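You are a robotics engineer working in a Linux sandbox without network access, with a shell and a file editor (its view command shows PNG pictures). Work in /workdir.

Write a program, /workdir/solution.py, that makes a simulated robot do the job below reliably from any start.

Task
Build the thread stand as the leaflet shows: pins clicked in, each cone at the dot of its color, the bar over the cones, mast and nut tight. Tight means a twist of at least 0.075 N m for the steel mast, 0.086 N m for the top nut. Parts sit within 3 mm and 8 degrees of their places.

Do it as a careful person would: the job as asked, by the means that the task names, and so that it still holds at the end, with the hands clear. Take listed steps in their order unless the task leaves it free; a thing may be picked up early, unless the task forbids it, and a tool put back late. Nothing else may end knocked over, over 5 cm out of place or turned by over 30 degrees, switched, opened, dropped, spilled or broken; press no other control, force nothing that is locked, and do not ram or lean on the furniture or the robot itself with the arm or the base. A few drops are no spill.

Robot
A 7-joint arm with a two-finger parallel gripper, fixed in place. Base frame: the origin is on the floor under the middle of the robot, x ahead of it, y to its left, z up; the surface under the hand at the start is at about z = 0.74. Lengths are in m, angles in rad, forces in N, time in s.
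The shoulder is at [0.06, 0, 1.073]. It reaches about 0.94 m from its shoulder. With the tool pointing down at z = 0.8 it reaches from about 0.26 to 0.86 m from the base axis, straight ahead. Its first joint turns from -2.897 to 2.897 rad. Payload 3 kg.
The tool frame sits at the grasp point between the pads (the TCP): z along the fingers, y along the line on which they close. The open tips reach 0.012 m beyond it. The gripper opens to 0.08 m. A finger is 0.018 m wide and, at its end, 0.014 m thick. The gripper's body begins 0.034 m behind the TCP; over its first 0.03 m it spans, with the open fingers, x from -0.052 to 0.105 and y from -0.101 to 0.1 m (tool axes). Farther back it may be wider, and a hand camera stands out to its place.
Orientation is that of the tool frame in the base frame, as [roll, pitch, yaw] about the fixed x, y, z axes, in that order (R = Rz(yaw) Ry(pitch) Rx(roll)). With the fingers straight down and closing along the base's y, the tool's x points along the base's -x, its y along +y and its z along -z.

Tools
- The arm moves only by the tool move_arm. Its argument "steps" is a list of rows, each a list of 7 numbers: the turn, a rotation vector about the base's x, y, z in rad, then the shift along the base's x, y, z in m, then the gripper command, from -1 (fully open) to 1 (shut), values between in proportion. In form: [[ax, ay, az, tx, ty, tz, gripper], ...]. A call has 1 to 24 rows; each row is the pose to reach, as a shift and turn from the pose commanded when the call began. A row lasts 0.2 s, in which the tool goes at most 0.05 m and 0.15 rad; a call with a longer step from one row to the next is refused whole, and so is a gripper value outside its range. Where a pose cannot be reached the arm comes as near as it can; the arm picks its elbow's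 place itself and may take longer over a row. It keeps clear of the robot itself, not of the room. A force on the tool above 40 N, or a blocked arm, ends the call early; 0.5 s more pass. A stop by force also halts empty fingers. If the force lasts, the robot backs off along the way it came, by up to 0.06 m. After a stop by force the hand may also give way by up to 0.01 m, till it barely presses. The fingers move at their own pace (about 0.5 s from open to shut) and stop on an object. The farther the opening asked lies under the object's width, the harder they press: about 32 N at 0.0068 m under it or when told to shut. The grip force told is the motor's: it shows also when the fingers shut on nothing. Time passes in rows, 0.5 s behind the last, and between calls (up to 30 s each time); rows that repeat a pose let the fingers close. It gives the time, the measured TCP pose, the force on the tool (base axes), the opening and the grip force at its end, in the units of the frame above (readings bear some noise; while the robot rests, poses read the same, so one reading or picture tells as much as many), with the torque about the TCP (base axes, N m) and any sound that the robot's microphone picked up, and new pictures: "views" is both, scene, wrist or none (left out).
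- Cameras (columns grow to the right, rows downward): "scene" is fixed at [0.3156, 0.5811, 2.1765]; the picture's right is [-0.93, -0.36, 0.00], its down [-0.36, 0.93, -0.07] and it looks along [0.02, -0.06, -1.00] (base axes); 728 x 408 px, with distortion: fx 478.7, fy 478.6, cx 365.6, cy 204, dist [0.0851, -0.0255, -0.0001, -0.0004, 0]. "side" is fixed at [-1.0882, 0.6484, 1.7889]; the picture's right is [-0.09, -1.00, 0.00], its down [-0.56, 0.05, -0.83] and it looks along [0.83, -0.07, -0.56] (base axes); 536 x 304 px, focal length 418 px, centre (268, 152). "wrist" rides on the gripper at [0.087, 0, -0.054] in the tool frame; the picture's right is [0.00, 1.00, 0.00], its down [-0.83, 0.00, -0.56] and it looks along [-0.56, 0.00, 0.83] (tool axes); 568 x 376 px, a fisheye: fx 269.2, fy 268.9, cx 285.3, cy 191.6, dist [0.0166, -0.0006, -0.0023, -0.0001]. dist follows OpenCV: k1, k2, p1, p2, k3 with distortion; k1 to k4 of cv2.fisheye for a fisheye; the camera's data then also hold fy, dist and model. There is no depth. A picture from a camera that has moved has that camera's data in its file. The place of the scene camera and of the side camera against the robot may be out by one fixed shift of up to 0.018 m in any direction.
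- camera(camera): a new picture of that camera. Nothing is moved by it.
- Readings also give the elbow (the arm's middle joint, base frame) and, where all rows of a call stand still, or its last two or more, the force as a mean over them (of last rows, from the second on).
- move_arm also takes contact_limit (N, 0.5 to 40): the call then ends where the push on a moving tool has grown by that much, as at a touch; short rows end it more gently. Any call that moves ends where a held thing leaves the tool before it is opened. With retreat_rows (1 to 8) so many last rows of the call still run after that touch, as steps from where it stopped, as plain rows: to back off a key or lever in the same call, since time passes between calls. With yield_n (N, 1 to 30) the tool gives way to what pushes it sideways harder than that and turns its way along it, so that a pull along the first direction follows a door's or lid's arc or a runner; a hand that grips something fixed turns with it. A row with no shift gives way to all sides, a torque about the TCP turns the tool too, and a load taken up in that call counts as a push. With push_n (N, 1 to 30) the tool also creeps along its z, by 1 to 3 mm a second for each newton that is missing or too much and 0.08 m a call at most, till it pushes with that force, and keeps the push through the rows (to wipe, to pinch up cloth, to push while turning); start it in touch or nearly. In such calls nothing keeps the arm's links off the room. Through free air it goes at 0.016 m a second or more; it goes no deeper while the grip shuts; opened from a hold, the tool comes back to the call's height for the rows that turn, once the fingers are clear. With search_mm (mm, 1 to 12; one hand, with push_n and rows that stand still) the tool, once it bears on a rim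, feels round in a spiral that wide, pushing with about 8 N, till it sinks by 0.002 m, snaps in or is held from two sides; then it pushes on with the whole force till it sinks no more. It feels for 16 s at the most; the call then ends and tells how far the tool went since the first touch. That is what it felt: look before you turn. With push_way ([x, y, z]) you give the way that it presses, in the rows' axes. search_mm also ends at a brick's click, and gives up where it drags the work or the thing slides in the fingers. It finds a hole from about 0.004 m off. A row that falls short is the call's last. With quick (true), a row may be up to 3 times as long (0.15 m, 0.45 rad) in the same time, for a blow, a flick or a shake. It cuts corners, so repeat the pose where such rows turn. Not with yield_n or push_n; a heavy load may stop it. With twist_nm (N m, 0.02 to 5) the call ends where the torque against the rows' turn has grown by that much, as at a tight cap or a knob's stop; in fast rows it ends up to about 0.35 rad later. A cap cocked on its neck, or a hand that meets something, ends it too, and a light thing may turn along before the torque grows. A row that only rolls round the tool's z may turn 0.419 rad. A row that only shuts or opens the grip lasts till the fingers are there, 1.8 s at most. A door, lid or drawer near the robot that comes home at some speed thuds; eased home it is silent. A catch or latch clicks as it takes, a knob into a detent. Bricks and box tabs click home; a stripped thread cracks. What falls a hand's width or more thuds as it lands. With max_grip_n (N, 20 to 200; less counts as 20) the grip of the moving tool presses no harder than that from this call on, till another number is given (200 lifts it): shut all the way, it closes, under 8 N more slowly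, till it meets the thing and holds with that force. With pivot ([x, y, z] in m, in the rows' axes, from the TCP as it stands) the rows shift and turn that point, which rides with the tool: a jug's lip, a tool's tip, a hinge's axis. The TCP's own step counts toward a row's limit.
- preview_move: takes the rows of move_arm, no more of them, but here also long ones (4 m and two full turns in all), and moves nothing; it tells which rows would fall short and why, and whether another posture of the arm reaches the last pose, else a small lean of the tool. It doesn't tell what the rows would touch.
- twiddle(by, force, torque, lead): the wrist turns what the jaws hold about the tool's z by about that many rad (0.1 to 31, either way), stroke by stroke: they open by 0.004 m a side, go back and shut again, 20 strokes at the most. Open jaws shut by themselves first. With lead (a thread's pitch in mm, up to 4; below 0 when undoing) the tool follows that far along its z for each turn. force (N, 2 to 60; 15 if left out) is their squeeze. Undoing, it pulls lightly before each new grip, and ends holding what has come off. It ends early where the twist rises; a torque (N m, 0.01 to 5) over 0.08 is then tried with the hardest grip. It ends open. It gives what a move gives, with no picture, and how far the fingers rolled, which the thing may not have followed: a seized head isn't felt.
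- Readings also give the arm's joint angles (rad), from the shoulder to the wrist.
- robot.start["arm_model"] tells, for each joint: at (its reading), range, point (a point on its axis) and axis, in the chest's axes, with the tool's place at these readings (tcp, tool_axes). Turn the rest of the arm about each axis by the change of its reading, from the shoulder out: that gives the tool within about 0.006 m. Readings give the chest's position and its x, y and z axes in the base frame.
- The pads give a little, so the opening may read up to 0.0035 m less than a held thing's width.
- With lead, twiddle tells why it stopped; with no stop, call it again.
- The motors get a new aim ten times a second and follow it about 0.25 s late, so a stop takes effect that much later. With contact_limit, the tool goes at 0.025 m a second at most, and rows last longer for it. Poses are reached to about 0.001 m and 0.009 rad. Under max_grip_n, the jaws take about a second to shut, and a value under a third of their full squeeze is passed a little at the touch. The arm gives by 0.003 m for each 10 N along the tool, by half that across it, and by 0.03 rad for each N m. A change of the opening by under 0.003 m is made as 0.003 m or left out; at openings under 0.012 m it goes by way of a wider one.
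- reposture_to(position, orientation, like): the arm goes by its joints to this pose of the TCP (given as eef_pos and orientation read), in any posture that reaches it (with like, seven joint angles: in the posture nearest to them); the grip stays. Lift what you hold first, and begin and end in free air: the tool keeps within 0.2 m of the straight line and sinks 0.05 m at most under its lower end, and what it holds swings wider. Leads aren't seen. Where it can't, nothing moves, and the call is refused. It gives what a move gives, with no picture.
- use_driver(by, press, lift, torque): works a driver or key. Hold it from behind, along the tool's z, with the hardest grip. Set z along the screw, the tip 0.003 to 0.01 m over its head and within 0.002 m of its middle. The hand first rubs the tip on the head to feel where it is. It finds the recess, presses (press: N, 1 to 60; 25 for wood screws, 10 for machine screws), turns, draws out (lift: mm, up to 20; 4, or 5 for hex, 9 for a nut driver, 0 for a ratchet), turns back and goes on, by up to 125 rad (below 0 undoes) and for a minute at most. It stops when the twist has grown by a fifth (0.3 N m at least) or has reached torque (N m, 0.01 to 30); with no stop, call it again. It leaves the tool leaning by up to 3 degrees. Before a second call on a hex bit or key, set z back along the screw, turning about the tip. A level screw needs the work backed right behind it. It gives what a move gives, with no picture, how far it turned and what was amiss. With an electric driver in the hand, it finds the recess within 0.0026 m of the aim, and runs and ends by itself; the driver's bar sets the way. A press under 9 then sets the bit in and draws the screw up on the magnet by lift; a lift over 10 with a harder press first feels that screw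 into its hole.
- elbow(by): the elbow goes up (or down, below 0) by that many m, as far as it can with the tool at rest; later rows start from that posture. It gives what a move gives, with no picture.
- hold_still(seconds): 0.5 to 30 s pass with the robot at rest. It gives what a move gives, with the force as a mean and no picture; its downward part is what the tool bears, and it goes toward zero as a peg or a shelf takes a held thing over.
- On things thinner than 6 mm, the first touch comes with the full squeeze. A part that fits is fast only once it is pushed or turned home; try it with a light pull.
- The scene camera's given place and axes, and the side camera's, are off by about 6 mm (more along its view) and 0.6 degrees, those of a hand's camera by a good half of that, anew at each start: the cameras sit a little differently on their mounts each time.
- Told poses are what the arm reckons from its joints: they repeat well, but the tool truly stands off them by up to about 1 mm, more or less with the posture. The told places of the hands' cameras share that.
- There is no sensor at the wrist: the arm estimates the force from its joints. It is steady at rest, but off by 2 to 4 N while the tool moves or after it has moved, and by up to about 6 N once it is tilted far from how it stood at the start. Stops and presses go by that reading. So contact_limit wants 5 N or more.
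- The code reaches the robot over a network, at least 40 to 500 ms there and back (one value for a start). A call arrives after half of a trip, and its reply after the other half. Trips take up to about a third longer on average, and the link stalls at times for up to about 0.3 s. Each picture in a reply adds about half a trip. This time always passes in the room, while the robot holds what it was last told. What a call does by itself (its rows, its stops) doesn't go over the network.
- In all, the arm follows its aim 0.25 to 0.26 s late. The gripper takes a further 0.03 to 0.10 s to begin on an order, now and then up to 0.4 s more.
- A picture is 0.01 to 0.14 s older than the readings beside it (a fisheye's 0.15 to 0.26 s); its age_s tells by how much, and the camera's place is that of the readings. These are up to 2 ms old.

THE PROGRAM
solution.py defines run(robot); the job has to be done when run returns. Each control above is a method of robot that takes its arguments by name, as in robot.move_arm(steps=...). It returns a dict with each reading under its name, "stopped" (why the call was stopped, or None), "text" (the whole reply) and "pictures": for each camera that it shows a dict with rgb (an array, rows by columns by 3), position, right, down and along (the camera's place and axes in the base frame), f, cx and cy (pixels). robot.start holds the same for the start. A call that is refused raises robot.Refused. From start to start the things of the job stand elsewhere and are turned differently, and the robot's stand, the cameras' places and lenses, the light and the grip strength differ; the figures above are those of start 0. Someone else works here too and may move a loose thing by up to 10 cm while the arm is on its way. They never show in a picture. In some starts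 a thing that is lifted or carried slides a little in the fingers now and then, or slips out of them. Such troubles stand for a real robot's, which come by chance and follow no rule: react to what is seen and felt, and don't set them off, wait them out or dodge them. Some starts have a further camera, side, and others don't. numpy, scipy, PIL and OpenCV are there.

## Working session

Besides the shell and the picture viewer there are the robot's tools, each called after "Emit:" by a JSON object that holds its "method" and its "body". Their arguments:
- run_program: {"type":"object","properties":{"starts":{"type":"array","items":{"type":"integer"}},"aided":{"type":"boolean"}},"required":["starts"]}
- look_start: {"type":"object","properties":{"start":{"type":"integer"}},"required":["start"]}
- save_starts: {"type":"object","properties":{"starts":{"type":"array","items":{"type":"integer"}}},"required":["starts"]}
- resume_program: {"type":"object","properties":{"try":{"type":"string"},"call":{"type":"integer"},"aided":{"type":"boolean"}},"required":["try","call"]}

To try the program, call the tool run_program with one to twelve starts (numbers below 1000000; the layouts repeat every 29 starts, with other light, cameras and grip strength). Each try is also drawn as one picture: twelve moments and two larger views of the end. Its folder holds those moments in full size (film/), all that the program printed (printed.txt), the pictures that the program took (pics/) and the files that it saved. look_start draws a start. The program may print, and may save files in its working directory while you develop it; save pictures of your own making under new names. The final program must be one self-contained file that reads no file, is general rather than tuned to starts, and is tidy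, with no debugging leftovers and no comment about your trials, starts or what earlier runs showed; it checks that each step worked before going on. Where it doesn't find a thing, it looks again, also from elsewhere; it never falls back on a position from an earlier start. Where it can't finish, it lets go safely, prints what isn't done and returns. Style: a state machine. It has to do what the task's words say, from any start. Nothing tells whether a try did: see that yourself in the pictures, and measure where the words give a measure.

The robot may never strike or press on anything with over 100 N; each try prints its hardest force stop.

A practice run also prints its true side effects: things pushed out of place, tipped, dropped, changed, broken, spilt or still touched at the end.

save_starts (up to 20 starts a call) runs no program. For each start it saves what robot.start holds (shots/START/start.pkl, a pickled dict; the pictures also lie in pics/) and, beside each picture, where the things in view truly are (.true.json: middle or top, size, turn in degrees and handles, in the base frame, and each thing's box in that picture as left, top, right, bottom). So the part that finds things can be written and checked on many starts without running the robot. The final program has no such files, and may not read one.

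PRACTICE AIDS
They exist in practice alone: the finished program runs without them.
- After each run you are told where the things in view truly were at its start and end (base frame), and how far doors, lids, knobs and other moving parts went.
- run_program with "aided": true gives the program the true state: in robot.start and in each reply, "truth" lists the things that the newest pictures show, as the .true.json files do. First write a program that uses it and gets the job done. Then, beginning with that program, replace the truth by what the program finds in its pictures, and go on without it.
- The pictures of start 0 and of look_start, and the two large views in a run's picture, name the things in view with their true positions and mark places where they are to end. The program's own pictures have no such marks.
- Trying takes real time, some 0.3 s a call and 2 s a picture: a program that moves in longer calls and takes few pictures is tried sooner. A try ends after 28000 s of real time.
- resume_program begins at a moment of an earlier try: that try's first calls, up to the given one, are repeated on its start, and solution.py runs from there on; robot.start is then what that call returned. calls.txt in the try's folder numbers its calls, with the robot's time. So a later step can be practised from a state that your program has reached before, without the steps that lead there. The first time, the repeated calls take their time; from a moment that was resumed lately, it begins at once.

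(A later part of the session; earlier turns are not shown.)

View /workdir/v/b.png

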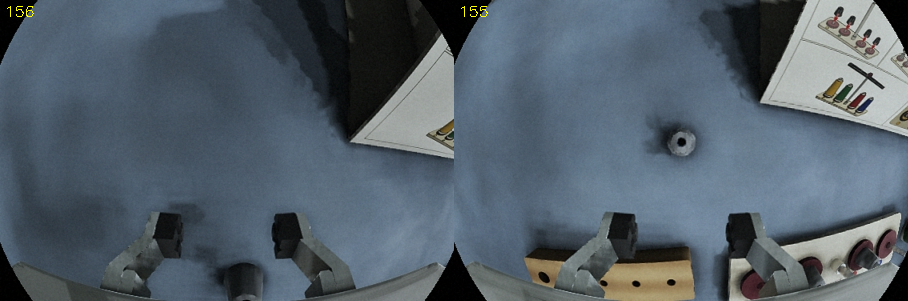

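```bash
cd /workdir && wc -l src/*.py && cat src/a_head.py
```

```text
  112 src/a_head.py
   90 src/b_view.py
  150 src/c_find.py
  221 src/d_measure.py
  311 src/e_plan.py
  144 src/f_arm.py
  209 src/g_scene.py
  668 src/h_build.py
   82 src/z_debug.py
 1987 total
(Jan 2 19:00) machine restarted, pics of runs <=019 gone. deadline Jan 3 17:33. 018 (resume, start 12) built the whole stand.
019 findings: 28: 124 N hit in explore's calibration looks; 19: pose after twiddle outside roll model; 3: pin lost on lift, false 'rack gone';
pad/bar 'did not go down' (3,11,25,27); 25 nut; 4: pad missed pin unnoticed; 0,27: no base marks with load; 0,11 far pads
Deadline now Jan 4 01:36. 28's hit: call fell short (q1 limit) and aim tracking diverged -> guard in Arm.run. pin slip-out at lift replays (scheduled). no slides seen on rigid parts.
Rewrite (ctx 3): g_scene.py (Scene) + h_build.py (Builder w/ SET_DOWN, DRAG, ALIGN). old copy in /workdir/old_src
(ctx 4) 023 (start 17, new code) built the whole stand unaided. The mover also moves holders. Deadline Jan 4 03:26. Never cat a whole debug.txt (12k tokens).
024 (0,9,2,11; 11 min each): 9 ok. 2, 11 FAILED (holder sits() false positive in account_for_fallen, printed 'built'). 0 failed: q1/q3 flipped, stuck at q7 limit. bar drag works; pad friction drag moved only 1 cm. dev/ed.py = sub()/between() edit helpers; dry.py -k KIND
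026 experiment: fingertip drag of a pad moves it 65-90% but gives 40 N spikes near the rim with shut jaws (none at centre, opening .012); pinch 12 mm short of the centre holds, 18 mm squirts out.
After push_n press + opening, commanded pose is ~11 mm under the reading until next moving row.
"""Builds the thread stand: mast, pins, felt pads, cone holders, cones, guide bar, top nut.

The hand camera maps the table and is calibrated on the holes and dots of the base plate. A state
machine then takes the parts one by one: it looks again, plans a grip that is free of collisions,
carries the part over, fits it by feel, and checks the result before it goes on.
"""
import itertools
from dataclasses import dataclass, replace
from enum import Enum, auto

import cv2
import numpy as np
from scipy.optimize import least_squares
from scipy.spatial.transform import Rotation

# ---------------------------------------------------------------- the kit (m)

TABLE = 0.740
PLATE = TABLE + 0.014                       # top of the base plate
RACK = TABLE + 0.034                        # top of the rack that holds the pins and the mast
SIZE = {"base": (0.330, 0.104), "rack": (0.226, 0.056), "bar": (0.280, 0.018)}
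STATIONS = (-0.125, -0.055, 0.055, 0.125)   # pin holes and bar eyelets, along the row
DOT_OFFSET = -0.040                         # the colour dots lie beside the holes
RACK_PINS = (-0.089, -0.047, -0.005, 0.037)
RACK_MAST = 0.089
LEAFLET_SIZE = (0.42, 0.30)
LEAFLET_LEAN = np.radians(30)

HEIGHT = {"pad": 0.008, "holder": 0.032, "cone": 0.113, "nut": 0.015, "bar": 0.010,
          "pin": 0.085, "mast": 0.225, "base": 0.014, "rack": 0.034}
RADIUS = {"pad": 0.027, "holder": 0.016, "cone": 0.0255, "nut": 0.0135,
          "pin": 0.0045, "mast": 0.006}


@dataclass(frozen=True)
class Handling:
    """How a kind of part is held and where it goes. Heights are those of its underside."""
    hold_at: float      # the grasp point, above the underside
    opening: float      # of the jaws, to pass round it
    width: float        # between the jaws when it is held
    squeeze: float      # the opening asked for, to hold it
    entry: float        # where it first meets its pin, hole or thread
    release: float      # where it is let go
    seat: float         # where it ends


HANDLING = {
    "mast": Handling(0.1955, 0.036, 0.012, 0.0, PLATE + 0.014, PLATE, PLATE),
    "pin": Handling(0.0765, 0.026, 0.009, 0.0, PLATE, PLATE - 0.010, PLATE - 0.010),
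    "pad": Handling(0.0135, 0.070, 0.048, 0.048, PLATE + 0.075, PLATE + 0.032, PLATE),
    "holder": Handling(0.024, 0.046, 0.027, 0.0, PLATE + 0.075, PLATE + 0.021, PLATE + 0.008),
    "cone": Handling(0.092, 0.056, 0.039, 0.0, PLATE + 0.075, PLATE + 0.008, PLATE + 0.008),
    "bar": Handling(0.0147, 0.036, 0.018, 0.0, PLATE + 0.225, PLATE + 0.205, PLATE + 0.205),
    "nut": Handling(0.017, 0.045, 0.027, 0.0, PLATE + 0.225, PLATE + 0.215, PLATE + 0.215),
}
ORDER = ("mast", "pin", "pad", "holder", "cone", "bar", "nut")      # the steps of the leaflet
PLACES = {kind: (0.0,) if kind in ("mast", "bar", "nut") else STATIONS for kind in ORDER}
THREAD_PITCH = {"mast": 1.25, "nut": 1.0}   # mm
THREAD_LENGTH = 0.005                       # from the first touch until it is tight
DRAG_OPENING = 0.012                        # of the jaws, when the fingertips slide a flat part along
TIGHT = 0.15                                # N m, well over what the task asks for

UP = np.array([0.0, 0.0, 1.0])
CAMERA_AT = np.array([0.087, 0.0, -0.054])  # the hand camera in the tool's frame, and its right, down, along
CAMERA_AXES = np.array([[0.0, 1.0, 0.0], [-0.83, 0.0, -0.56], [-0.56, 0.0, 0.83]])


class Setback(Exception):
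    """A step did not go as planned."""


def best_of(options):
    """Of some pairs (merit, choice), the one with the highest merit; (0, None) if there are none."""
    return max(options, key=lambda option: option[0], default=(0.0, None))


def ranked(options):
    """Of some pairs (merit, choice), the choices that have any merit, the best first."""
    return [choice for merit, choice in sorted(options, key=lambda option: -option[0]) if merit > 0]


def unit(vector):
    return vector / np.linalg.norm(vector)


def heading(angle):
    return np.array([np.cos(angle), np.sin(angle)])


def turn2(angle):
    return np.array([[np.cos(angle), -np.sin(angle)], [np.sin(angle), np.cos(angle)]])


def wrap(angle):
    return (angle + np.pi) % (2 * np.pi) - np.pi


def lift(xy, z):
    """Points of the plane, raised to the height z."""
    xy = np.asarray(xy, float)
    return np.concatenate([xy, np.broadcast_to(z, xy.shape[:-1])[..., None]], -1)


def circle(count):
    angles = np.arange(count) * 2 * np.pi / count
    return np.stack([np.cos(angles), np.sin(angles)], -1)


def pointing(yaw, tilt=0.0):
    """Tool axes: fingers down, the camera looking along yaw, the fingers leant that way by tilt."""
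    return Rotation.from_euler("ZY", [yaw, -tilt]).as_matrix() @ np.diag([-1.0, 1.0, -1.0])
```

```bash
cd /workdir && cat src/h_build.py
```

```text
# ---------------------------------------------------------------- the job

class State(Enum):
    EXPLORE = auto()
    SURVEY = auto()
    CHOOSE = auto()
    DRAG = auto()
    INSPECT = auto()
    PICK = auto()
    CARRY = auto()
    FIT = auto()
    TIGHTEN = auto()
    VERIFY = auto()
    ALIGN = auto()
    SET_DOWN = auto()
    RECOVER = auto()
    FINISH = auto()
    END = auto()


@dataclass
class Job:
    """One part on its way: to a station on the base, or (station None) to a handier spot on the table."""
    thing: Thing
    station: float
    pick: Pose
    place: Pose


class Builder:
    SURVEY_HEIGHT, LOOK_HEIGHT = 1.12, 1.05
    WIDEST_AZIMUTH = 2.05
    FAIR = 0.25                 # the merit of a job that needs no preparing
    MOST_SETBACKS = 7           # in a row, with no part fitted in between

    def __init__(self, robot):
        self.arm = Arm(robot)
        self.planner = Planner(robot.start)
        self.scene = Scene()
        self.scene.table = table_colour(robot.start["pictures"]["wrist"])
        self.span = None            # the azimuths between which the table lies
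        self.job = self.load = None
        self.first_hold = None      # where a pad's hole showed when it was taken, in the tool's frame
        self.spares_shifted = []    # where spare cones were put that stood in the way
        self.bar_skew = self.bar_aim = 0.0
        self.setbacks = 0

    def run(self, state=State.EXPLORE):
        while state is not State.END:
            CHECKPOINT(self, state)
            try:
                state = getattr(self, state.name.lower())()
            except (Setback, self.arm.robot.Refused) as setback:
                print(f"{state.name.lower()}: {setback}")
                self.setbacks += 1
                state = State.END if state is State.FINISH else State.RECOVER
        left = [f"{len(self.scene.open_places(kind))} x {kind}" for kind in ORDER if self.scene.open_places(kind)]
        print("Not done: " + ", ".join(left) if left else "The stand is built.")

    # ---- going

    def holding(self):
        if self.load.kind == "pad":
            return self.arm.reply["grasp_force"] > 0.8
        return self.arm.width > HANDLING[self.load.kind].width - 0.005

    def check_hold(self):
        if self.load and not self.holding():
            self.arm.line(rest=4)
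            if not self.holding():
                kind, self.load = self.load.kind, None
                raise Setback(f"the {kind} slipped out of the fingers")

    def travel(self, goal, **options):
        stopped = None
        for _ in range(3):
            if stopped == Arm.FELL_SHORT or self.arm.twisted():
                self.unwind()
            legs = self.planner.route(self.arm.pose, goal, self.scene.obstacles(), self.arm.opening, self.load)
            stopped = self.arm.follow(legs, **options)
            self.check_hold()
            if not stopped:
                return
            if stopped != Arm.FELL_SHORT and "left the tool" not in stopped:
                break
        raise Setback(f"stopped on the way ({stopped})")

    def rise(self):
        """Goes straight up as far as the arm reaches, then to where it is above everything."""
        pose = self.arm.pose
        z = max(pose.position[2], self.SURVEY_HEIGHT + (HANDLING[self.load.kind].hold_at if self.load else 0.0))
        self.arm.line(self.planner.ceiling(pose, z).position, step=0.02, contact_limit=30)
        high = self.planner.within_reach(pose.at_height(z))
        if high:
            self.arm.line(high.position, step=0.02)
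        return self.arm.position[2] > z - 0.03

    def unwind(self):
        """Gives the joints room again."""
        DBG('   ** unwind', self.arm.joints)
        if self.rise():
            azimuth = np.clip(self.planner.polar(self.arm.position)[1], -self.WIDEST_AZIMUTH, self.WIDEST_AZIMUTH)
            position = self.planner.cartesian(0.6, azimuth, self.arm.position[2] + 0.03)
            plain = self.upright(azimuth, position) if self.load else Pose(position, azimuth)
            self.arm.straighten(self.planner.within_reach(plain))
        DBG('   ** unwound', self.arm.joints)

    # ---- looking

    def view(self):
        return View(self.arm.reply["pictures"]["wrist"], self.scene.mount, self.scene.table,
                    0.0 if self.load else self.arm.width)

    def look_from(self, pose):
        if pose is None:
            raise Setback("no free place to look from")
        self.travel(pose, views="wrist")
        return self.view()

    def viewpoint(self, point, grip, z, slant, aside=0.0):
        return self.planner.viewpoint(point, grip, z, slant, aside, self.scene.obstacles(), self.arm.opening, self.load)

    def viewpoints(self, centre, points, grip, z, obstacles):
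        """Poses near the grip that look at the centre, those first that have the most of the points in view."""
        options = []
        for turn, slant, aside in itertools.product((0, 0.7, -0.7, 1.5, -1.5), (0.3, 0.55), (0, 0.07, -0.07)):
            pose = self.viewpoint(centre, replace(grip, yaw=grip.yaw + turn), z, slant, aside)
            if pose and self.planner.suits(pose):
                seen = sum(would_see(pose, point, obstacles, self.load) for point in points)
                options.append((seen + 3 - 0.8 * abs(turn) - 3 * abs(aside) - slant, pose))
        return ranked(options)

    def lookout(self, azimuth, outer=False):
        azimuth = np.clip(azimuth, -self.WIDEST_AZIMUTH, self.WIDEST_AZIMUTH)
        return Pose(self.planner.cartesian(0.73 if outer else 0.46, azimuth, self.SURVEY_HEIGHT),
                    azimuth, 0.0 if outer else -0.15)

    def pan(self, start, end, step, outer):
        """Views from an arc of lookouts, which are other ones after each setback."""
        count = int(abs(end - start) / step) + 2 + self.setbacks % 3
        return [self.look_from(self.lookout(azimuth, outer)) for azimuth in np.linspace(start, end, count)]

    # ---- states: getting to know the table

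    def explore(self):
        """Follows the table to both its ends, finds the base and calibrates the camera on it."""
        def has_table(view, azimuth):
            line = np.array([self.planner.cartesian(radius, azimuth, TABLE) for radius in np.arange(0.4, 0.85, 0.01)])
            return (np.abs(view.sample(line)[:, 1:]).max(1) < 0.12).sum() >= 8

        scene, step = self.scene, 0.33 - 0.04 * (self.setbacks % 3)
        self.arm.line(lift(self.arm.position[:2], self.SURVEY_HEIGHT))
        first = self.planner.polar(self.arm.position)[1]
        inner = {first: self.look_from(self.lookout(first))}
        for way in (step, -step):
            azimuth = first
            while azimuth * np.sign(way) < self.WIDEST_AZIMUTH - 0.15 and has_table(inner[azimuth], azimuth + way):
                azimuth += way
                inner[azimuth] = self.look_from(self.lookout(azimuth))
        scene.table = np.median([table_colour(view.picture) for view in inner.values()], 0)
        self.span = min(inner), max(inner)
        views = [View(view.picture, scene.mount, scene.table) for view in inner.values()]
        views += self.pan(*self.span, 0.25, outer=True)

        base = scene.find_base(views)
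        if not base:
            raise Setback("the base is not to be seen")
        centre, azimuth = lift(base.xy, PLATE), self.planner.polar(base.xy)[1]
        for turn, tilt, slant in ((-1.4, 0, 0.3), (0, 0, 0.3), (1.5, 0, 0.3), (1.5, -0.35, 0.6), (3.0, 0, 0.3)):
            views.append(self.look_from(self.viewpoint(centre, Pose(centre, azimuth + turn, tilt), 1.04, slant)))
        scene.calibrate(views, base)
        DBG('mount', scene.mount[:3] * 1e3, np.degrees(scene.mount[3:]), 'views', len(views), 'az', np.degrees(self.span))
        scene.map(views)
        SURVEYED(self)
        return State.CHOOSE

    def survey(self):
        """Looks over the whole table again."""
        self.arm.opening = 0.08
        low, high = self.span
        self.scene.map(self.pan(high, low, 0.33, outer=False) + self.pan(low, high, 0.25, outer=True))
        SURVEYED(self)
        return State.CHOOSE

    # ---- states: deciding

    def pick_grips(self, thing, obstacles, thorough=False):
        """The ways to hold the thing where it stands. A thorough search also takes a pad short of its middle."""
        handling = HANDLING[thing.kind]
        yaws = np.r_[Planner.YAWS, Planner.YAWS + np.radians(5)] if thorough else Planner.YAWS
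        return self.planner.grips(lift(thing.xy, thing.foot + handling.hold_at),
                                  thing.yaw + np.array([0, np.pi]) if thing.kind == "bar" else yaws,
                                  obstacles, handling.opening, 0.04,
                                  insets=(0.0, 0.005, 0.01) if thorough and thing.kind == "pad" else (0.0,))

    def place_grips(self, kind, station):
        handling, base = HANDLING[kind], self.scene.base
        yaws = base.yaw + (np.array([0, np.pi]) if kind == "bar" else Planner.YAWS)
        return self.planner.grips(lift(base.at(station), handling.release + handling.hold_at), yaws,
                                  self.scene.obstacles(but_station=station), handling.opening,
                                  handling.entry - handling.release + 0.022, 1.5 if kind in THREAD_PITCH else 0.0)

    @staticmethod
    def match(thing, station, picks, places):
        """The best job that takes the thing and leaves it with the hand at one and the same tilt."""
        lean_cost = 2.0 if thing.kind in THREAD_PITCH else 0.3
        return best_of((a * b / (1 + lean_cost * abs(pick.tilt)), Job(thing, station, pick, place))
                       for (a, pick), (b, place) in zip(picks, places))

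    def choose(self):
        """Settles which part goes where next, and how the hand stands at both ends."""
        scene, kind = self.scene, self.scene.step
        if kind is None:
            return State.FINISH
        stations = scene.open_places(kind)
        things = list(dict.fromkeys(thing for x in stations for thing in scene.candidates(kind, x)))
        if not things:
            raise Setback(f"no {kind} is to be seen")
        picks = {thing: self.pick_grips(thing, scene.obstacles(but=thing)) for thing in things}
        places = {x: self.place_grips(kind, x) for x in stations}
        for thing in things:
            if kind == "pad" and thing.foot > TABLE:
                picks[thing] = []
                if self.plan_drag(thing, 0.0):
                    return State.DRAG
        jobs = {(thing, x): self.match(thing, x, picks[thing], places[x])
                for x in stations for thing in scene.candidates(kind, x)}
        pairings = itertools.permutations(things + [None] * (len(stations) - len(things)), len(stations))
        chosen = max(([jobs[pair] for pair in zip(pairing, stations) if pair in jobs] for pairing in pairings),
                     key=lambda chosen: sum(np.log(1 + 1000 * merit) for merit, _ in chosen))
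        merit, self.job = next((option for option in chosen if option[0] > self.FAIR), best_of(chosen))
        if merit <= self.FAIR and kind not in ROD_IN_RACK:
            for thing in things:
                ease = best_of(picks[thing])[0]
                ends = [places[x] for x in stations if (thing, x) in jobs]
                if picks[thing] and self.plan_relay(thing, ends, merit):
                    return State.INSPECT
                if ease < 0.5 and self.plan_drag(thing, ease):
                    return State.DRAG
                if ease < 0.5 and self.plan_clearing(thing, ease):
                    return State.INSPECT
        if merit == 0:
            raise Setback(f"the hand has no room to take a {kind} to its place")
        CHOSEN(self, merit)
        return State.INSPECT

    def plan_relay(self, thing, ends, to_beat):
        """Plans to set the thing down at a spot where it can be taken anew, with the hand at another tilt."""
        others = self.scene.obstacles(but=thing)
        picks = self.pick_grips(thing, others, thorough=True)
        ease = best_of(picks)[0]
        if thing.kind == "bar" or ease < to_beat + 0.12 or max(best_of(places)[0] for places in ends) < to_beat + 0.2:
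            return False
        spots = [spot for spot in self.scene.free_spots(thing) if 0.52 < self.planner.polar(spot.xy)[0] < 0.76]
        for spot in spots[:80:3]:
            grips = self.pick_grips(spot, others)
            merit, job = self.match(thing, None, picks, grips)
            onward = max(self.match(thing, None, grips, places)[0] for places in ends)
            if merit > 0.5 * ease and onward > max(to_beat + 0.1, self.FAIR):
                self.job = job
                CHOSEN(self, merit)
                return True
        return False

    def plan_slide(self, moved, starts, opening, longest, outcome, least):
        """Plans the straight move of a thing, by one of the poses, whose outcome is best and over least."""
        others, best = self.scene.obstacles(but=moved), (least, None)
        for spot in self.scene.slides(moved, longest):
            stroke = self.planner.stroke(starts, spot.xy - moved.xy, others, opening)
            if stroke:
                best = best_of([best, (outcome(spot), stroke)])
            if best[0] > 0.75:
                break
        if best[1]:
            self.job = Job(moved, None, *best[1])
            CHOSEN(self, -best[0])
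        return bool(best[1])

    def plan_clearing(self, thing, ease):
        """Plans to set a neighbour aside if that makes room for the hand; a spare cone by a little, and once."""
        scene = self.scene
        for other in scene.loose:
            shifted = any(np.linalg.norm(other.xy - xy) < 0.015 for xy in self.spares_shifted)
            if other is thing or other.kind not in SIGHT_HEIGHT or shifted or np.linalg.norm(other.xy - thing.xy) > 0.25:
                continue
            rest = [standing for standing in scene.things(but=thing) if standing is not other]

            def outcome(*spot):
                return best_of(self.pick_grips(thing, cloud([*rest, *spot])))[0]

            starts = ranked(self.pick_grips(other, scene.obstacles(but=other)))
            if outcome() > ease + 0.2 and self.plan_slide(other, starts, HANDLING[other.kind].opening,
                                                          0.12 if scene.wanted(other) else 0.03, outcome, ease + 0.15):
                if not scene.wanted(other):
                    self.spares_shifted.append(self.job.place.position[:2])
                return True
        return False

    def plan_drag(self, thing, ease):
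        """Plans to slide a flat part with the fingertips to where the hand has more room for it."""
        if thing.kind not in ("pad", "bar", "nut"):
            return False
        others = self.scene.obstacles(but=thing)
        points = thing.xy + (0.008 * circle(6) if thing.kind == "pad" else np.zeros((1, 2)))
        return self.plan_slide(thing, self.planner.touches(lift(points, thing.top), others), DRAG_OPENING, 0.12,
< truncated lines 307-358 >
...p, thing.top + 0.06, slant)), thing)
        if xy is None:
            raise Setback(f"the {thing.kind} is no longer where it was")
        DBG('  seen', (xy - thing.xy) * 1e3)
        self.job.pick = replace(self.job.pick, position=grip.position + lift(xy - thing.xy, 0.0))
        thing.xy = xy
        return State.PICK

    def still_there(self, view, thing):
        """A last glance from just above the part."""
        if thing.kind == "bar":
            return bool(bar_marks(view, thing, 0.003))
        if thing.kind in ROD_IN_RACK:
            return True
        if thing.kind in ("nut", "pad"):
            redness = view.sample(lift(thing.xy + (RADIUS[thing.kind] - 0.006) * circle(12), thing.top))[:, 2]
            DBG('  redness', np.nanmin(redness), np.isfinite(redness).sum())
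            return (redness < 0.3).sum() <= 1
        rim = lift(thing.xy + 0.014 * circle(8), thing.top)
        return not view.project(rim)[1].all() or measure_round(view, thing, 0.004) is not None

    def pick(self):
        """Comes down round the part, shuts the jaws on it and lifts it clear."""
        arm, thing, grip = self.arm, self.job.thing, self.job.pick
        handling, depth = HANDLING[thing.kind], grip.position[2]
        above = max(thing.top + 0.024, depth + 0.02)
        self.scene.loose.remove(thing)
        there = self.still_there(self.look_from(self.planner.within_reach(grip.at_height(above))), thing)
        DBG('  there', there, PIC())
        if not there and self.setbacks < 2:
            raise Setback(f"the {thing.kind} is no longer where it was")
        heights = [above - 0.007, (above + depth) / 2 - 0.003, depth + 0.003, depth]
        arm.steer(np.zeros(3), grip.position[:2], grip.axes, heights, contact_limit=7)
        DBG('  at', (arm.position - grip.position) * 1e3, SWIVEL(self))
        if np.linalg.norm(arm.position - grip.position) > 0.0025:
            raise Setback(f"the fingers did not get round the {thing.kind}")
        arm.set_jaws(handling.squeeze)
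        arm.set_jaws(handling.squeeze, rest=14 if thing.kind == "pad" else 0, views="wrist")
        DBG('  grip', arm.width, arm.reply['grasp_force'], PIC())
        if abs(arm.width - handling.width) > 0.004:
            raise Setback(f"the jaws did not get hold of the {thing.kind}")
        up = unit(arm.axes[2] * [1, 0, 1])
        level = arm.axes.T @ lift(thing.xy - arm.position[:2], 0.0) * [1, 0, 1]
        self.load = Load(thing.kind, level - up * (arm.position[2] - thing.foot),
                         np.column_stack([np.cross([0, 1, 0], up), [0, 1, 0], up]))
        self.first_hold = self.pad_in_hand() if thing.kind == "pad" else None
        for _ in range(2):
            stopped = arm.shift(depth + 0.036 - arm.position[2], step=0.006, contact_limit=20)
            self.check_hold()
            if not stopped:
                return State.SET_DOWN if self.job.station is None else State.CARRY
        raise Setback(f"the {thing.kind} did not come up")

    def pad_in_hand(self):
        """Where the hole of the held pad shows, in the tool's frame; None if it doesn't."""
        view = View(self.arm.reply["pictures"]["wrist"], self.scene.mount, self.scene.table, self.arm.width)
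        pad = Thing("pad", self.foot[:2], foot=self.foot[2])
        xy = measure_round(view, pad, 0.005)
        return None if xy is None else (lift(xy, pad.top) - self.arm.position) @ self.arm.axes

    def upright(self, yaw, position):
        """The pose at which the load hangs upright."""
        up = self.load.axes[:, 2]
        return Pose(position, yaw, np.arctan2(-up[0], -up[2]))

    def carry(self):
        """Takes the part over its place, looks where the base is now and how the part sits in the hand."""
        scene, job, handling = self.scene, self.job, HANDLING[self.load.kind]
        grip = self.upright(job.place.yaw, job.place.position)
        low = handling.entry + handling.hold_at + 0.03
        centre = lift(scene.base.at(job.station), PLATE)
        for pose in self.viewpoints(centre, scene.landmarks(), grip, max(low, 1.02), scene.obstacles())[:7:3]:
            if scene.track_base(self.look_from(pose)):
                break
        else:
            raise Setback("the base is no longer where it was")
        DBG('  arrive', PIC(), self.arm.width)
        self.arm.raise_elbow()
        scene.track_base(self.look_from(
            self.planner.within_reach(replace(grip, position=lift(scene.base.at(job.station), low)))))
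        if self.load.kind == "pad": DBG('  felt', *[None if h is None else (h - self.load.foot) * 1e3 for h in (self.first_hold, self.pad_in_hand())])
        if self.first_hold is not None:
            hold = self.pad_in_hand()
            slide = np.inf if hold is None else np.linalg.norm(hold - self.first_hold)
            if slide > 0.0025 and self.setbacks < 3:
                raise Setback("the pad has slid in the fingers")
        return State.FIT

    # ---- states: fitting it

    @property
    def foot(self):
        """Where the underside of the load is."""
        return self.arm.position + self.arm.axes @ self.load.foot

    def lower(self, z):
        """Lowers the load's underside to z, or till it bears on something; mere rubbing does not stop it."""
        for _ in range(5):
            before = self.foot[2]
            stopped = self.arm.shift(z - before, step=0.003, rest=1, contact_limit=6)
            self.check_hold()
            if not stopped or before - self.foot[2] < 0.0015 or self.foot[2] < z + 0.002:
                break

    def press(self, force, rows, **options):
        self.arm.line(rest=rows, push_n=force, push_way=[0, 0, -1], **options)
        self.check_hold()

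    def put_on(self, xy, axes, entry, goal):
        """Lowers the load onto the pin or into the hole at xy, and feels for it if it lands beside."""
        heights = entry + np.array([0.020, 0.013, 0.008, 0.005, 0.0025])
        self.arm.steer(self.load.foot, xy, axes, heights, contact_limit=7)
        self.check_hold()
        DBG('  over', (self.foot - lift(xy, entry)) * 1e3, SWIVEL(self))
        self.lower(goal)
        DBG('  lowered', (self.foot - lift(xy, entry)) * 1e3)
        if self.foot[2] > entry - 0.0025 > goal and self.load.kind != "pad":
            self.press(8, 3, search_mm=4 + min(self.setbacks, 2))
            DBG('  search', (self.foot - lift(xy, entry)) * 1e3, self.arm.reply['stopped'])
            self.lower(goal)

    def let_go(self):
        opening, self.load = HANDLING[self.load.kind].opening, None
        self.arm.set_jaws(opening)
        self.arm.aim_at_reading()

    def fit(self):
        """Brings the part down to its seat or onto its thread."""
        kind, place = self.load.kind, self.job.place
        handling = HANDLING[kind]
        yaw = place.yaw
        if kind == "bar":
            yaw += wrap(2 * (self.scene.base.yaw - yaw)) / 2
        self.arm.sounds = ""
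        self.put_on(self.scene.base.at(self.job.station), self.upright(yaw, place.position).axes, handling.entry,
                    handling.release - (0.003 if handling.release == handling.seat else 0.0))
        if kind in THREAD_PITCH:
            short = self.foot[2] - handling.seat - THREAD_LENGTH
        elif kind in ("pin", "pad"):
            short = self.foot[2] - handling.entry + 0.007
        else:
            short = self.foot[2] - handling.release
        if short > 0.004:
            raise Setback(f"the {kind} did not go down to its place")
        if kind in THREAD_PITCH:
            return State.TIGHTEN
        if kind == "pin":
            self.click_in()
        self.let_go()
        self.arm.withdraw()
        return State.VERIFY

    def click_in(self):
        for force in (25, 30, 30):
            self.press(force, 7)
            DBG('  press', force, self.arm.sounds, (self.foot[2] - HANDLING['pin'].seat) * 1e3)
            if "snap" in self.arm.sounds or "click" in self.arm.sounds:
                return
        raise Setback("the pin did not click in")

    def screw_down(self, kind):
        """Turns the part in the jaws until it is tight. Returns how far its thread went in."""
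        turned = 0.0
        for _ in range(5):
            rolled, tight = self.arm.twiddle(20, THREAD_PITCH[kind])
            DBG('  twiddle', self.arm.position[2], rolled, self.arm.reply.get('heard'), self.arm.reply['stopped'])
            turned += rolled
            if tight:
                break
        self.draw_off(kind)
        if not tight:
            raise Setback(f"the {kind} did not come tight")
        return turned / (2 * np.pi) * THREAD_PITCH[kind] / 1000

    def draw_off(self, kind):
        """Takes the open hand up from a screwed part and turns the wrist back to the middle of its range."""
        self.arm.set_jaws(HANDLING[kind].opening)
        self.arm.line(self.planner.ceiling(self.arm.pose, self.scene.seated(kind, 0.0).top + 0.035).position, step=0.015)
        self.arm.turn_about(self.arm.aim[:2], self.arm.joints[6] + 0.4)

    def tighten(self):
        """Starts the thread with a quarter turn, then screws the part down until it is tight."""
        arm, kind = self.arm, self.load.kind
        arm.turn_about(self.foot[:2], -np.pi / 2, push_n=5, push_way=[0, 0, -1])
        self.check_hold()
        height = self.foot[2] - HANDLING[kind].seat
        DBG('  quarter', height * 1e3, arm.reply['stopped'])
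        if abs(self.job.pick.tilt) > 0.01:
            self.let_go()
            arm.steer(np.zeros(3), self.scene.base.xy, pointing(arm.pose.yaw), [arm.position[2]] * 3)
        self.load = None
        self.scene.fitted.append((kind, 0.0))
        try:
            travel = self.screw_down(kind)
        finally:
            self.scene.fitted.pop()
        if travel < THREAD_LENGTH / 2:
            raise Setback(f"the {kind} jammed before it was down")
        return State.VERIFY

    def verify(self):
        """Looks whether the part sits where it should, if need be from several sides."""
        scene, kind, station = self.scene, self.job.thing.kind, self.job.station
        scene.fitted.append((kind, station))
        part, grip = scene.seated(kind, station), Pose(self.arm.position, self.arm.pose.yaw)
        if kind in ("bar", "nut"):
            centre, z = lift(part.xy, 0.90), 1.12
            points = [lift(part.at(x), part.top) for x in STATIONS]
        else:
            centre, z = lift(part.xy, PLATE), self.LOOK_HEIGHT
            points = list(lift(part.xy + 1.3 * RADIUS[kind] * circle(6), part.top if kind != "mast" else 0.85))
        poses = self.viewpoints(centre, 2 * points + scene.landmarks(), grip, z, scene.obstacles(but_station=station))
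        for pose in poses[:7:3]:
            view = self.look_from(pose)
            scene.track_base(view)
            skew = scene.bar_skew(view) if kind in ("bar", "nut") else 0.0
            if scene.sits(view, kind, station) and skew is not None:
                break
        else:
            scene.fitted.pop()
            raise Setback(f"the {kind} does not show in its place")
        DBG('  done', PIC(), self.arm.reply['time_s'], 'skew %.1f' % np.degrees(skew) if skew else '')
        self.bar_skew = skew
        if abs(skew) > np.radians(3 if kind == "bar" else 6):
            scene.fitted.pop()
            return State.ALIGN
        self.setbacks = 0
        scene.check(view)
        return State.CHOOSE

    def reach_round(self, thing, xy, yaw):
        """Brings the open hand down round a part that is on the mast."""
        handling = HANDLING[thing.kind]
        z = thing.foot + handling.hold_at
        self.arm.opening = handling.opening
        self.travel(Pose(lift(xy, z + 0.04), yaw))
        if self.arm.steer(np.zeros(3), xy, pointing(yaw), [z + 0.02, z + 0.008, z], contact_limit=7):
            raise Setback(f"the fingers did not get round the {thing.kind}")

    def align(self):
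        """Turns the bar over the cones. A nut that is on is eased for that, and tightened again."""
        arm, scene, kind = self.arm, self.scene, self.job.thing.kind
        self.setbacks += 1
        if self.setbacks > 3:
            print("The bar does not stay over the cones.")
            return State.FINISH
        nut, bar = scene.seated("nut", 0.0), scene.seated("bar", 0.0)
        azimuth = self.planner.polar(nut.xy)[1]
        if kind == "nut":
            self.bar_aim -= self.bar_skew / 2
            self.reach_round(nut, nut.xy, azimuth)
            arm.set_jaws(0.0)
            arm.turn_about(nut.xy, 1.5)
            self.draw_off("nut")
        bar.yaw += self.bar_skew
        yaw = azimuth + 1.0 + wrap(2 * (bar.yaw - azimuth - 1.0)) / 2
        self.reach_round(bar, bar.xy - 0.032 * heading(yaw), yaw)
        arm.set_jaws(0.0, max_grip_n=20)
        arm.turn_about(bar.xy, self.bar_aim - self.bar_skew)
        arm.line(rest=2)
        arm.set_jaws(HANDLING["bar"].opening, max_grip_n=200)
        if kind == "nut":
            self.reach_round(nut, nut.xy, azimuth)
            self.screw_down("nut")
        return State.VERIFY

    # ---- states: when something has gone wrong

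    def set_down(self):
        """Stands the load on its new spot, or back where it came from."""
        job, thing = self.job, self.job.thing
        rest, xy = (job.place, job.place.position[:2]) if job.station is None else (job.pick, thing.xy)
        rest = self.upright(rest.yaw, rest.position)
        entry = RACK if thing.kind in ROD_IN_RACK else TABLE
        self.travel(self.planner.within_reach(rest.at_height(entry + HANDLING[thing.kind].hold_at + 0.03)))
        self.put_on(xy, rest.axes, entry, thing.foot - 0.0005)
        if self.foot[2] > max(entry - 0.01, thing.foot + 0.012):
            raise Setback(f"the {thing.kind} could not be set down")
        thing.xy = self.foot[:2]
        self.let_go()
        self.arm.withdraw()
        self.scene.loose.append(thing)
        return State.RECOVER if self.setbacks else State.CHOOSE

    def recover(self):
        """Frees the hand and goes back to looking."""
        if self.load and not self.holding():
            self.load = None
        if self.setbacks > self.MOST_SETBACKS + bool(self.load):
            return State.FINISH
        if self.load:
            self.rise()
            return State.SET_DOWN
        if self.job and self.arm.opening < HANDLING[self.job.thing.kind].opening:
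            self.arm.set_jaws(HANDLING[self.job.thing.kind].opening)
        self.unwind()
        return State.SURVEY if self.scene.dots else State.EXPLORE

    def finish(self):
        """Lets go of whatever is still held, where it bears on something, and takes the hand clear."""
        if self.load:
            self.lower(TABLE)
            self.let_go()
        self.rise()
        self.arm.opening = 0.08
        self.travel(self.lookout(self.planner.polar(self.arm.position)[1]))
        return State.END


def run(robot):
    Builder(robot).run()
```

```bash
cd /workdir && sed -n 262,325p src/h_build.py; cat src/g_scene.py
```

```text
                CHOSEN(self, merit)
                return True
        return False

    def plan_slide(self, moved, starts, opening, longest, outcome, least):
        """Plans the straight move of a thing, by one of the poses, whose outcome is best and over least."""
        others, best = self.scene.obstacles(but=moved), (least, None)
        for spot in self.scene.slides(moved, longest):
            stroke = self.planner.stroke(starts, spot.xy - moved.xy, others, opening)
            if stroke:
                best = best_of([best, (outcome(spot), stroke)])
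            if best[0] > 0.75:
                break
        if best[1]:
            self.job = Job(moved, None, *best[1])
            CHOSEN(self, -best[0])
        return bool(best[1])

    def plan_clearing(self, thing, ease):
        """Plans to set a neighbour aside if that makes room for the hand; a spare cone by a little, and once."""
        scene = self.scene
        for other in scene.loose:
            shifted = any(np.linalg.norm(other.xy - xy) < 0.015 for xy in self.spares_shifted)
            if other is thing or other.kind not in SIGHT_HEIGHT or shifted or np.linalg.norm(other.xy - thing.xy) > 0.25:
                continue
            rest = [standing for standing in scene.things(but=thing) if standing is not other]

            def outcome(*spot):
                return best_of(self.pick_grips(thing, cloud([*rest, *spot])))[0]

            starts = ranked(self.pick_grips(other, scene.obstacles(but=other)))
            if outcome() > ease + 0.2 and self.plan_slide(other, starts, HANDLING[other.kind].opening,
                                                          0.12 if scene.wanted(other) else 0.03, outcome, ease + 0.15):
                if not scene.wanted(other):
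                    self.spares_shifted.append(self.job.place.position[:2])
                return True
        return False

    def plan_drag(self, thing, ease):
        """Plans to slide a flat part with the fingertips to where the hand has more room for it."""
        if thing.kind not in ("pad", "bar", "nut"):
            return False
        others = self.scene.obstacles(but=thing)
        points = thing.xy + (0.008 * circle(6) if thing.kind == "pad" else np.zeros((1, 2)))
        return self.plan_slide(thing, self.planner.touches(lift(points, thing.top), others), DRAG_OPENING, 0.12,
                               lambda spot: best_of(self.pick_grips(spot, others))[0], ease + 0.2)

    # ---- states: fetching a part

    def drag(self):
        """Puts the fingertips on a flat part and slides it along."""
        arm, thing, start, end = self.arm, self.job.thing, self.job.pick, self.job.place
        arm.opening = DRAG_OPENING
        view = self.look_from(self.viewpoint(lift(thing.xy, thing.top), start, self.LOOK_HEIGHT, 0.3))
        self.scene.check(view)
        arm.raise_elbow()
        self.scene.loose.remove(thing)
        view = self.look_from(self.planner.within_reach(start.at_height(start.position[2] + 0.028)))
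        if not self.still_there(view, thing):
            raise Setback(f"the {thing.kind} is no longer where it was")
        arm.steer(np.zeros(3), start.position[:2], start.axes, start.position[2] + np.array([0.018, 0.01]), contact_limit=7)
        for _ in range(3):
            arm.shift(start.position[2] - 0.012 - arm.position[2], step=0.002, contact_limit=5)
            DBG('  touch', (arm.position - start.position) * 1e3, arm.reply['ft_force'], arm.reply['stopped'])

# ---------------------------------------------------------------- what is where

class Scene:
    """The map of the table, and what the pictures say about it."""

    def __init__(self):
        self.mount = np.zeros(6)    # the camera's calibration
        self.table = self.white = self.dots = None      # colours
        self.base = self.rack = self.leaflet = None
        self.loose = []             # parts that are still to be taken, and the spare cones
        self.fitted = []            # (kind, station) of what is on the base
        self.missed = []            # things that a single view failed to show
        self.outline = None         # of the table top

    def open_places(self, kind):
        return sorted((x for x in PLACES[kind] if (kind, x) not in self.fitted), key=abs)

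    @property
    def step(self):
        """The kind of part that the leaflet asks for next."""
        return next((kind for kind in ORDER if self.open_places(kind)), None)

    def seated(self, kind, station):
        return Thing(kind, self.base.at(station), self.base.yaw, HANDLING[kind].seat)

    def things(self, but=None, but_station=None):
        standing = [thing for thing in (self.base, self.rack, self.leaflet, *self.loose) if thing and thing is not but]
        return standing + [self.seated(kind, x) for kind, x in self.fitted if x != but_station]

    def obstacles(self, but=None, but_station=None):
        return cloud(self.things(but, but_station))

    def candidates(self, kind, station):
        """The loose parts that would do for the station."""
        things = [thing for thing in self.loose if thing.kind == kind]
        if kind != "cone" or not things:
            return things
        best = min(things, key=lambda cone: colour_gap(cone.colour, self.dots[station]))
        return [best] if colour_gap(best.colour, self.dots[station]) < 0.3 else []

    def wanted(self, thing):
        """Whether the loose thing is one of the parts that go on the stand."""
        return any(thing in self.candidates(thing.kind, x) for x in self.open_places(thing.kind))

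    # ---- the base

    def landmarks(self):
        """The points by which the base can be told."""
        holes = [lift(self.base.at(x), PLATE) for x in self.open_places("pin")]
        return holes + [lift(self.base.at(x, DOT_OFFSET), PLATE) for x in STATIONS]

    def marks(self, view, base, reach):
        return base_marks(view, base, reach, self.open_places("pin"))

    def track_base(self, view):
        """Brings the base's place up to date from the marks in the view. False if they aren't there."""
        marks = self.marks(view, self.base, 0.006)
        fitted = fit_rigid(self.base, marks)
        shifts = np.array([xy - self.base.at(*own) for own, xy in marks]).reshape(-1, 2)
        DBG('  base', len(marks), np.r_[(fitted.xy - self.base.xy) * 1e3, np.degrees(wrap(fitted.yaw - self.base.yaw))] if fitted else (shifts * 1e3).round(1).tolist())
        turn = wrap(fitted.yaw - self.base.yaw) if fitted else 0.0
        if abs(turn) > np.radians(1):
            self.base = fitted
        elif fitted or len(marks) >= 2 and np.ptp(shifts, axis=0).max() < 0.0015:
            self.base = replace(self.base, xy=self.base.xy + np.median(shifts, 0), yaw=self.base.yaw + 0.2 * turn)
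        else:
            return False
        return True

    def measure_base(self, views, base):
        for reach in (0.012, 0.004):
            base = base and fit_rigid(base, [mark for view in views for mark in self.marks(view, base, reach)])
        return base

    def find_base(self, views):
        base = find_long(Plan(views, PLATE), "base", least=0.08)
        return base and orient_base(views, base)

    def calibrate(self, views, base):
        calibration = calibrate(views, base, self.mount)
        if not calibration:
            raise Setback("the camera could not be calibrated on the base")
        self.mount, self.base = calibration
        self.white = plate_colour(views, self.base, 0.09, 0.03)
        self.dots = {x: plate_colour(views, self.base, x, DOT_OFFSET) - self.white for x in STATIONS}

    # ---- the other things

    def map(self, views):
        """Finds everything on the table anew."""
        base = self.measure_base(views, self.base) or self.measure_base(views, self.find_base(views))
        if not base:
            raise Setback("the base is not to be seen")
        self.base = base
        top = Plan(views, TABLE)
        self.outline = table_outline(top)
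        self.leaflet = find_long(top, "leaflet", [base]) or self.leaflet
        self.rack = find_long(Plan(views, TABLE + HEIGHT["rack"] / 2), "rack") or self.rack
        bar = find_long(Plan(views, TABLE + HEIGHT["bar"]), "bar", [base]) if self.open_places("bar") else None
        self.loose = [bar] if bar else []
        if self.rack and self.open_places("pin"):
            self.rack, rods = find_rods(views, self.rack, bool(self.open_places("mast")))
            self.loose += rods
        large = [thing for thing in (base, self.rack, self.leaflet, bar) if thing]
        for kind in ("cone", "pad", "holder", "nut"):
            margin = RADIUS[kind] + (0.002 if kind == "pad" else -0.006)
            for thing in find_round(views, kind):
                crowded = any(np.linalg.norm(thing.xy - other.xy) < RADIUS[other.kind] + 0.008
                              for other in self.loose if other.kind in SIGHT_HEIGHT)
                if not crowded and not any(other.covers(thing.xy, margin) for other in large):
                    self.loose.append(thing)
        for thing in self.loose:
            if thing.kind == "cone":
                thing.colour = yarn_colour(views, thing) - self.white
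        self.account_for_fallen(views)

    def account_for_fallen(self, views):
        """A part that fell may have slid down a pin; a pad may also lie askew on something."""
        kind = self.step
        if kind not in ("pad", "holder", "cone"):
            return
        for x in self.open_places(kind):
            missing = len(self.candidates(kind, x)) < (1 if kind == "cone" else len(self.open_places(kind)))
            if missing and sum(self.sits(view, kind, x) for view in views) >= 2:
                self.fitted.append((kind, x))
        if len(self.candidates("pad", None)) < len(self.open_places("pad")):
            pad = find_felt(views, [thing for thing in self.things() if thing.kind in ("pad", "cone", "nut")])
            self.loose += [pad] if pad else []

    def sits(self, view, kind, station):
        """Whether the view shows a part of this kind in its place on the base."""
        part = self.seated(kind, station)
        if kind in ROD_IN_RACK:
            evidence = rod_evidence([view], part.xy[None], RADIUS[kind], PLATE + 0.015, part.top - 0.025)[0]
            DBG('  rod stands', evidence)
            return True
        if kind == "bar":
            return self.bar_skew(view) is not None
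        if kind == "pad":
            xy = find_spot(view, part.xy, part.foot + 0.004, RADIUS["pad"], 0.008, REDNESS)
        elif kind == "holder":
            toward = unit(view.position[:2] - part.xy)
            arc = np.array([turn2(angle) @ toward for angle in (-0.7, 0.0, 0.7)])
            felt, cover = view.sample(lift(part.xy + np.multiply.outer([0.023, 0.011], arc), part.foot))[..., 2]
            if np.isfinite(felt).all(): DBG('  holder', felt, cover)
            return bool(np.median(felt) > 0.35 and np.all(np.abs(cover) < 0.25))
        else:
            xy = measure_round(view, part)
        if xy is not None: DBG('  sits', (xy - part.xy) * 1e3)
        return xy is not None and np.linalg.norm(xy - part.xy) < 0.003

    def bar_skew(self, view):
        """How far the bar on the mast is turned from the row of cones, or None if it doesn't show there."""
        for turn in (0.0, 0.1, -0.1, 0.2, -0.2, 0.3, -0.3):
            bar = Thing("bar", self.base.xy, self.base.yaw + turn, HANDLING["bar"].seat)
            bar = fit_rigid(bar, bar_marks(view, bar, 0.008))
            if bar and np.linalg.norm(bar.xy - self.base.xy) < 0.004:
                return wrap(bar.yaw - self.base.yaw)
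        return None

    def shows(self, view, point, thing):
        return faces(view, point) and in_sight(view.position, point, self.obstacles(but=thing), 0.02)

    def gone(self, view, thing):
        """Whether the view shows that the thing is no longer where the map has it."""
        if thing.kind in SIGHT_HEIGHT:
            return (faces(view, lift(thing.xy + 0.03 * circle(8), thing.top))
                    and self.shows(view, lift(thing.xy, thing.top), thing)
                    and measure_round(view, thing) is None and not sightings(view, thing.kind, thing.xy, 0.008))
        if thing.kind == "bar":
            places = thing.at(np.array([-0.135, -0.09, 0.09, 0.135]))
        elif thing.kind == "rack":
            places = thing.at(0.095 * np.array([1, 1, -1, -1]), 0.018 * np.array([1, -1, -1, 1]))
        else:
            return False
        shown = [point for point in lift(places, thing.top) if self.shows(view, point, thing)]
        return len(shown) >= 2 and (material(thing.kind, view.sample(np.array(shown))) < 0.1).sum() >= 2

    def check(self, view):
        """Raises a setback if something has been moved, unless a survey has already disproved that."""
        for thing in self.things():
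            disproved = any(np.linalg.norm(thing.xy - other.xy) < 0.012 for other in self.missed)
            if thing.foot == TABLE and not disproved and self.gone(view, thing):
                self.missed.append(thing)
                raise Setback(f"a {thing.kind} is no longer where it was")

    def on_table(self, thing):
        corners = thing.at(np.array([-0.14, 0.14])) if thing.kind == "bar" else [thing.xy]
        return all(cv2.pointPolygonTest(self.outline, xy.tolist(), True) > 0.045 for xy in corners)

    def free_spots(self, thing):
        """The round thing as it would stand at each place with room round it, the nearest first."""
        steps, others = np.arange(-0.5, 0.5, 0.03), self.obstacles(but=thing)
        shifts = sorted(np.dstack(np.meshgrid(steps, steps)).reshape(-1, 2), key=np.linalg.norm)
        moved = [replace(thing, xy=thing.xy + shift) for shift in shifts]
        return [spot for spot in moved if self.on_table(spot) and room(spot, others) > 0.022]

    def slides(self, thing, longest):
        """The thing as it would stand after each straight slide that meets nothing, the shortest first."""
        others = self.obstacles(but=thing)
        walls = others[others[:, 2] > (TABLE if thing.foot == TABLE else thing.top + 0.004)]
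        needed = min(0.003, room(thing, walls) - 0.0005)
        ways = list(circle(16))
        for length in np.arange(0.01, longest + 0.005, 0.01):
            ways = [way for way in ways if room(replace(thing, xy=thing.xy + length * way), walls) > needed]
            moved = [replace(thing, xy=thing.xy + length * way, foot=TABLE) for way in ways]
            if round(100 * length) % 3 == 0:
                yield from (spot for spot in moved if self.on_table(spot) and room(spot, others) > 0.003)
```

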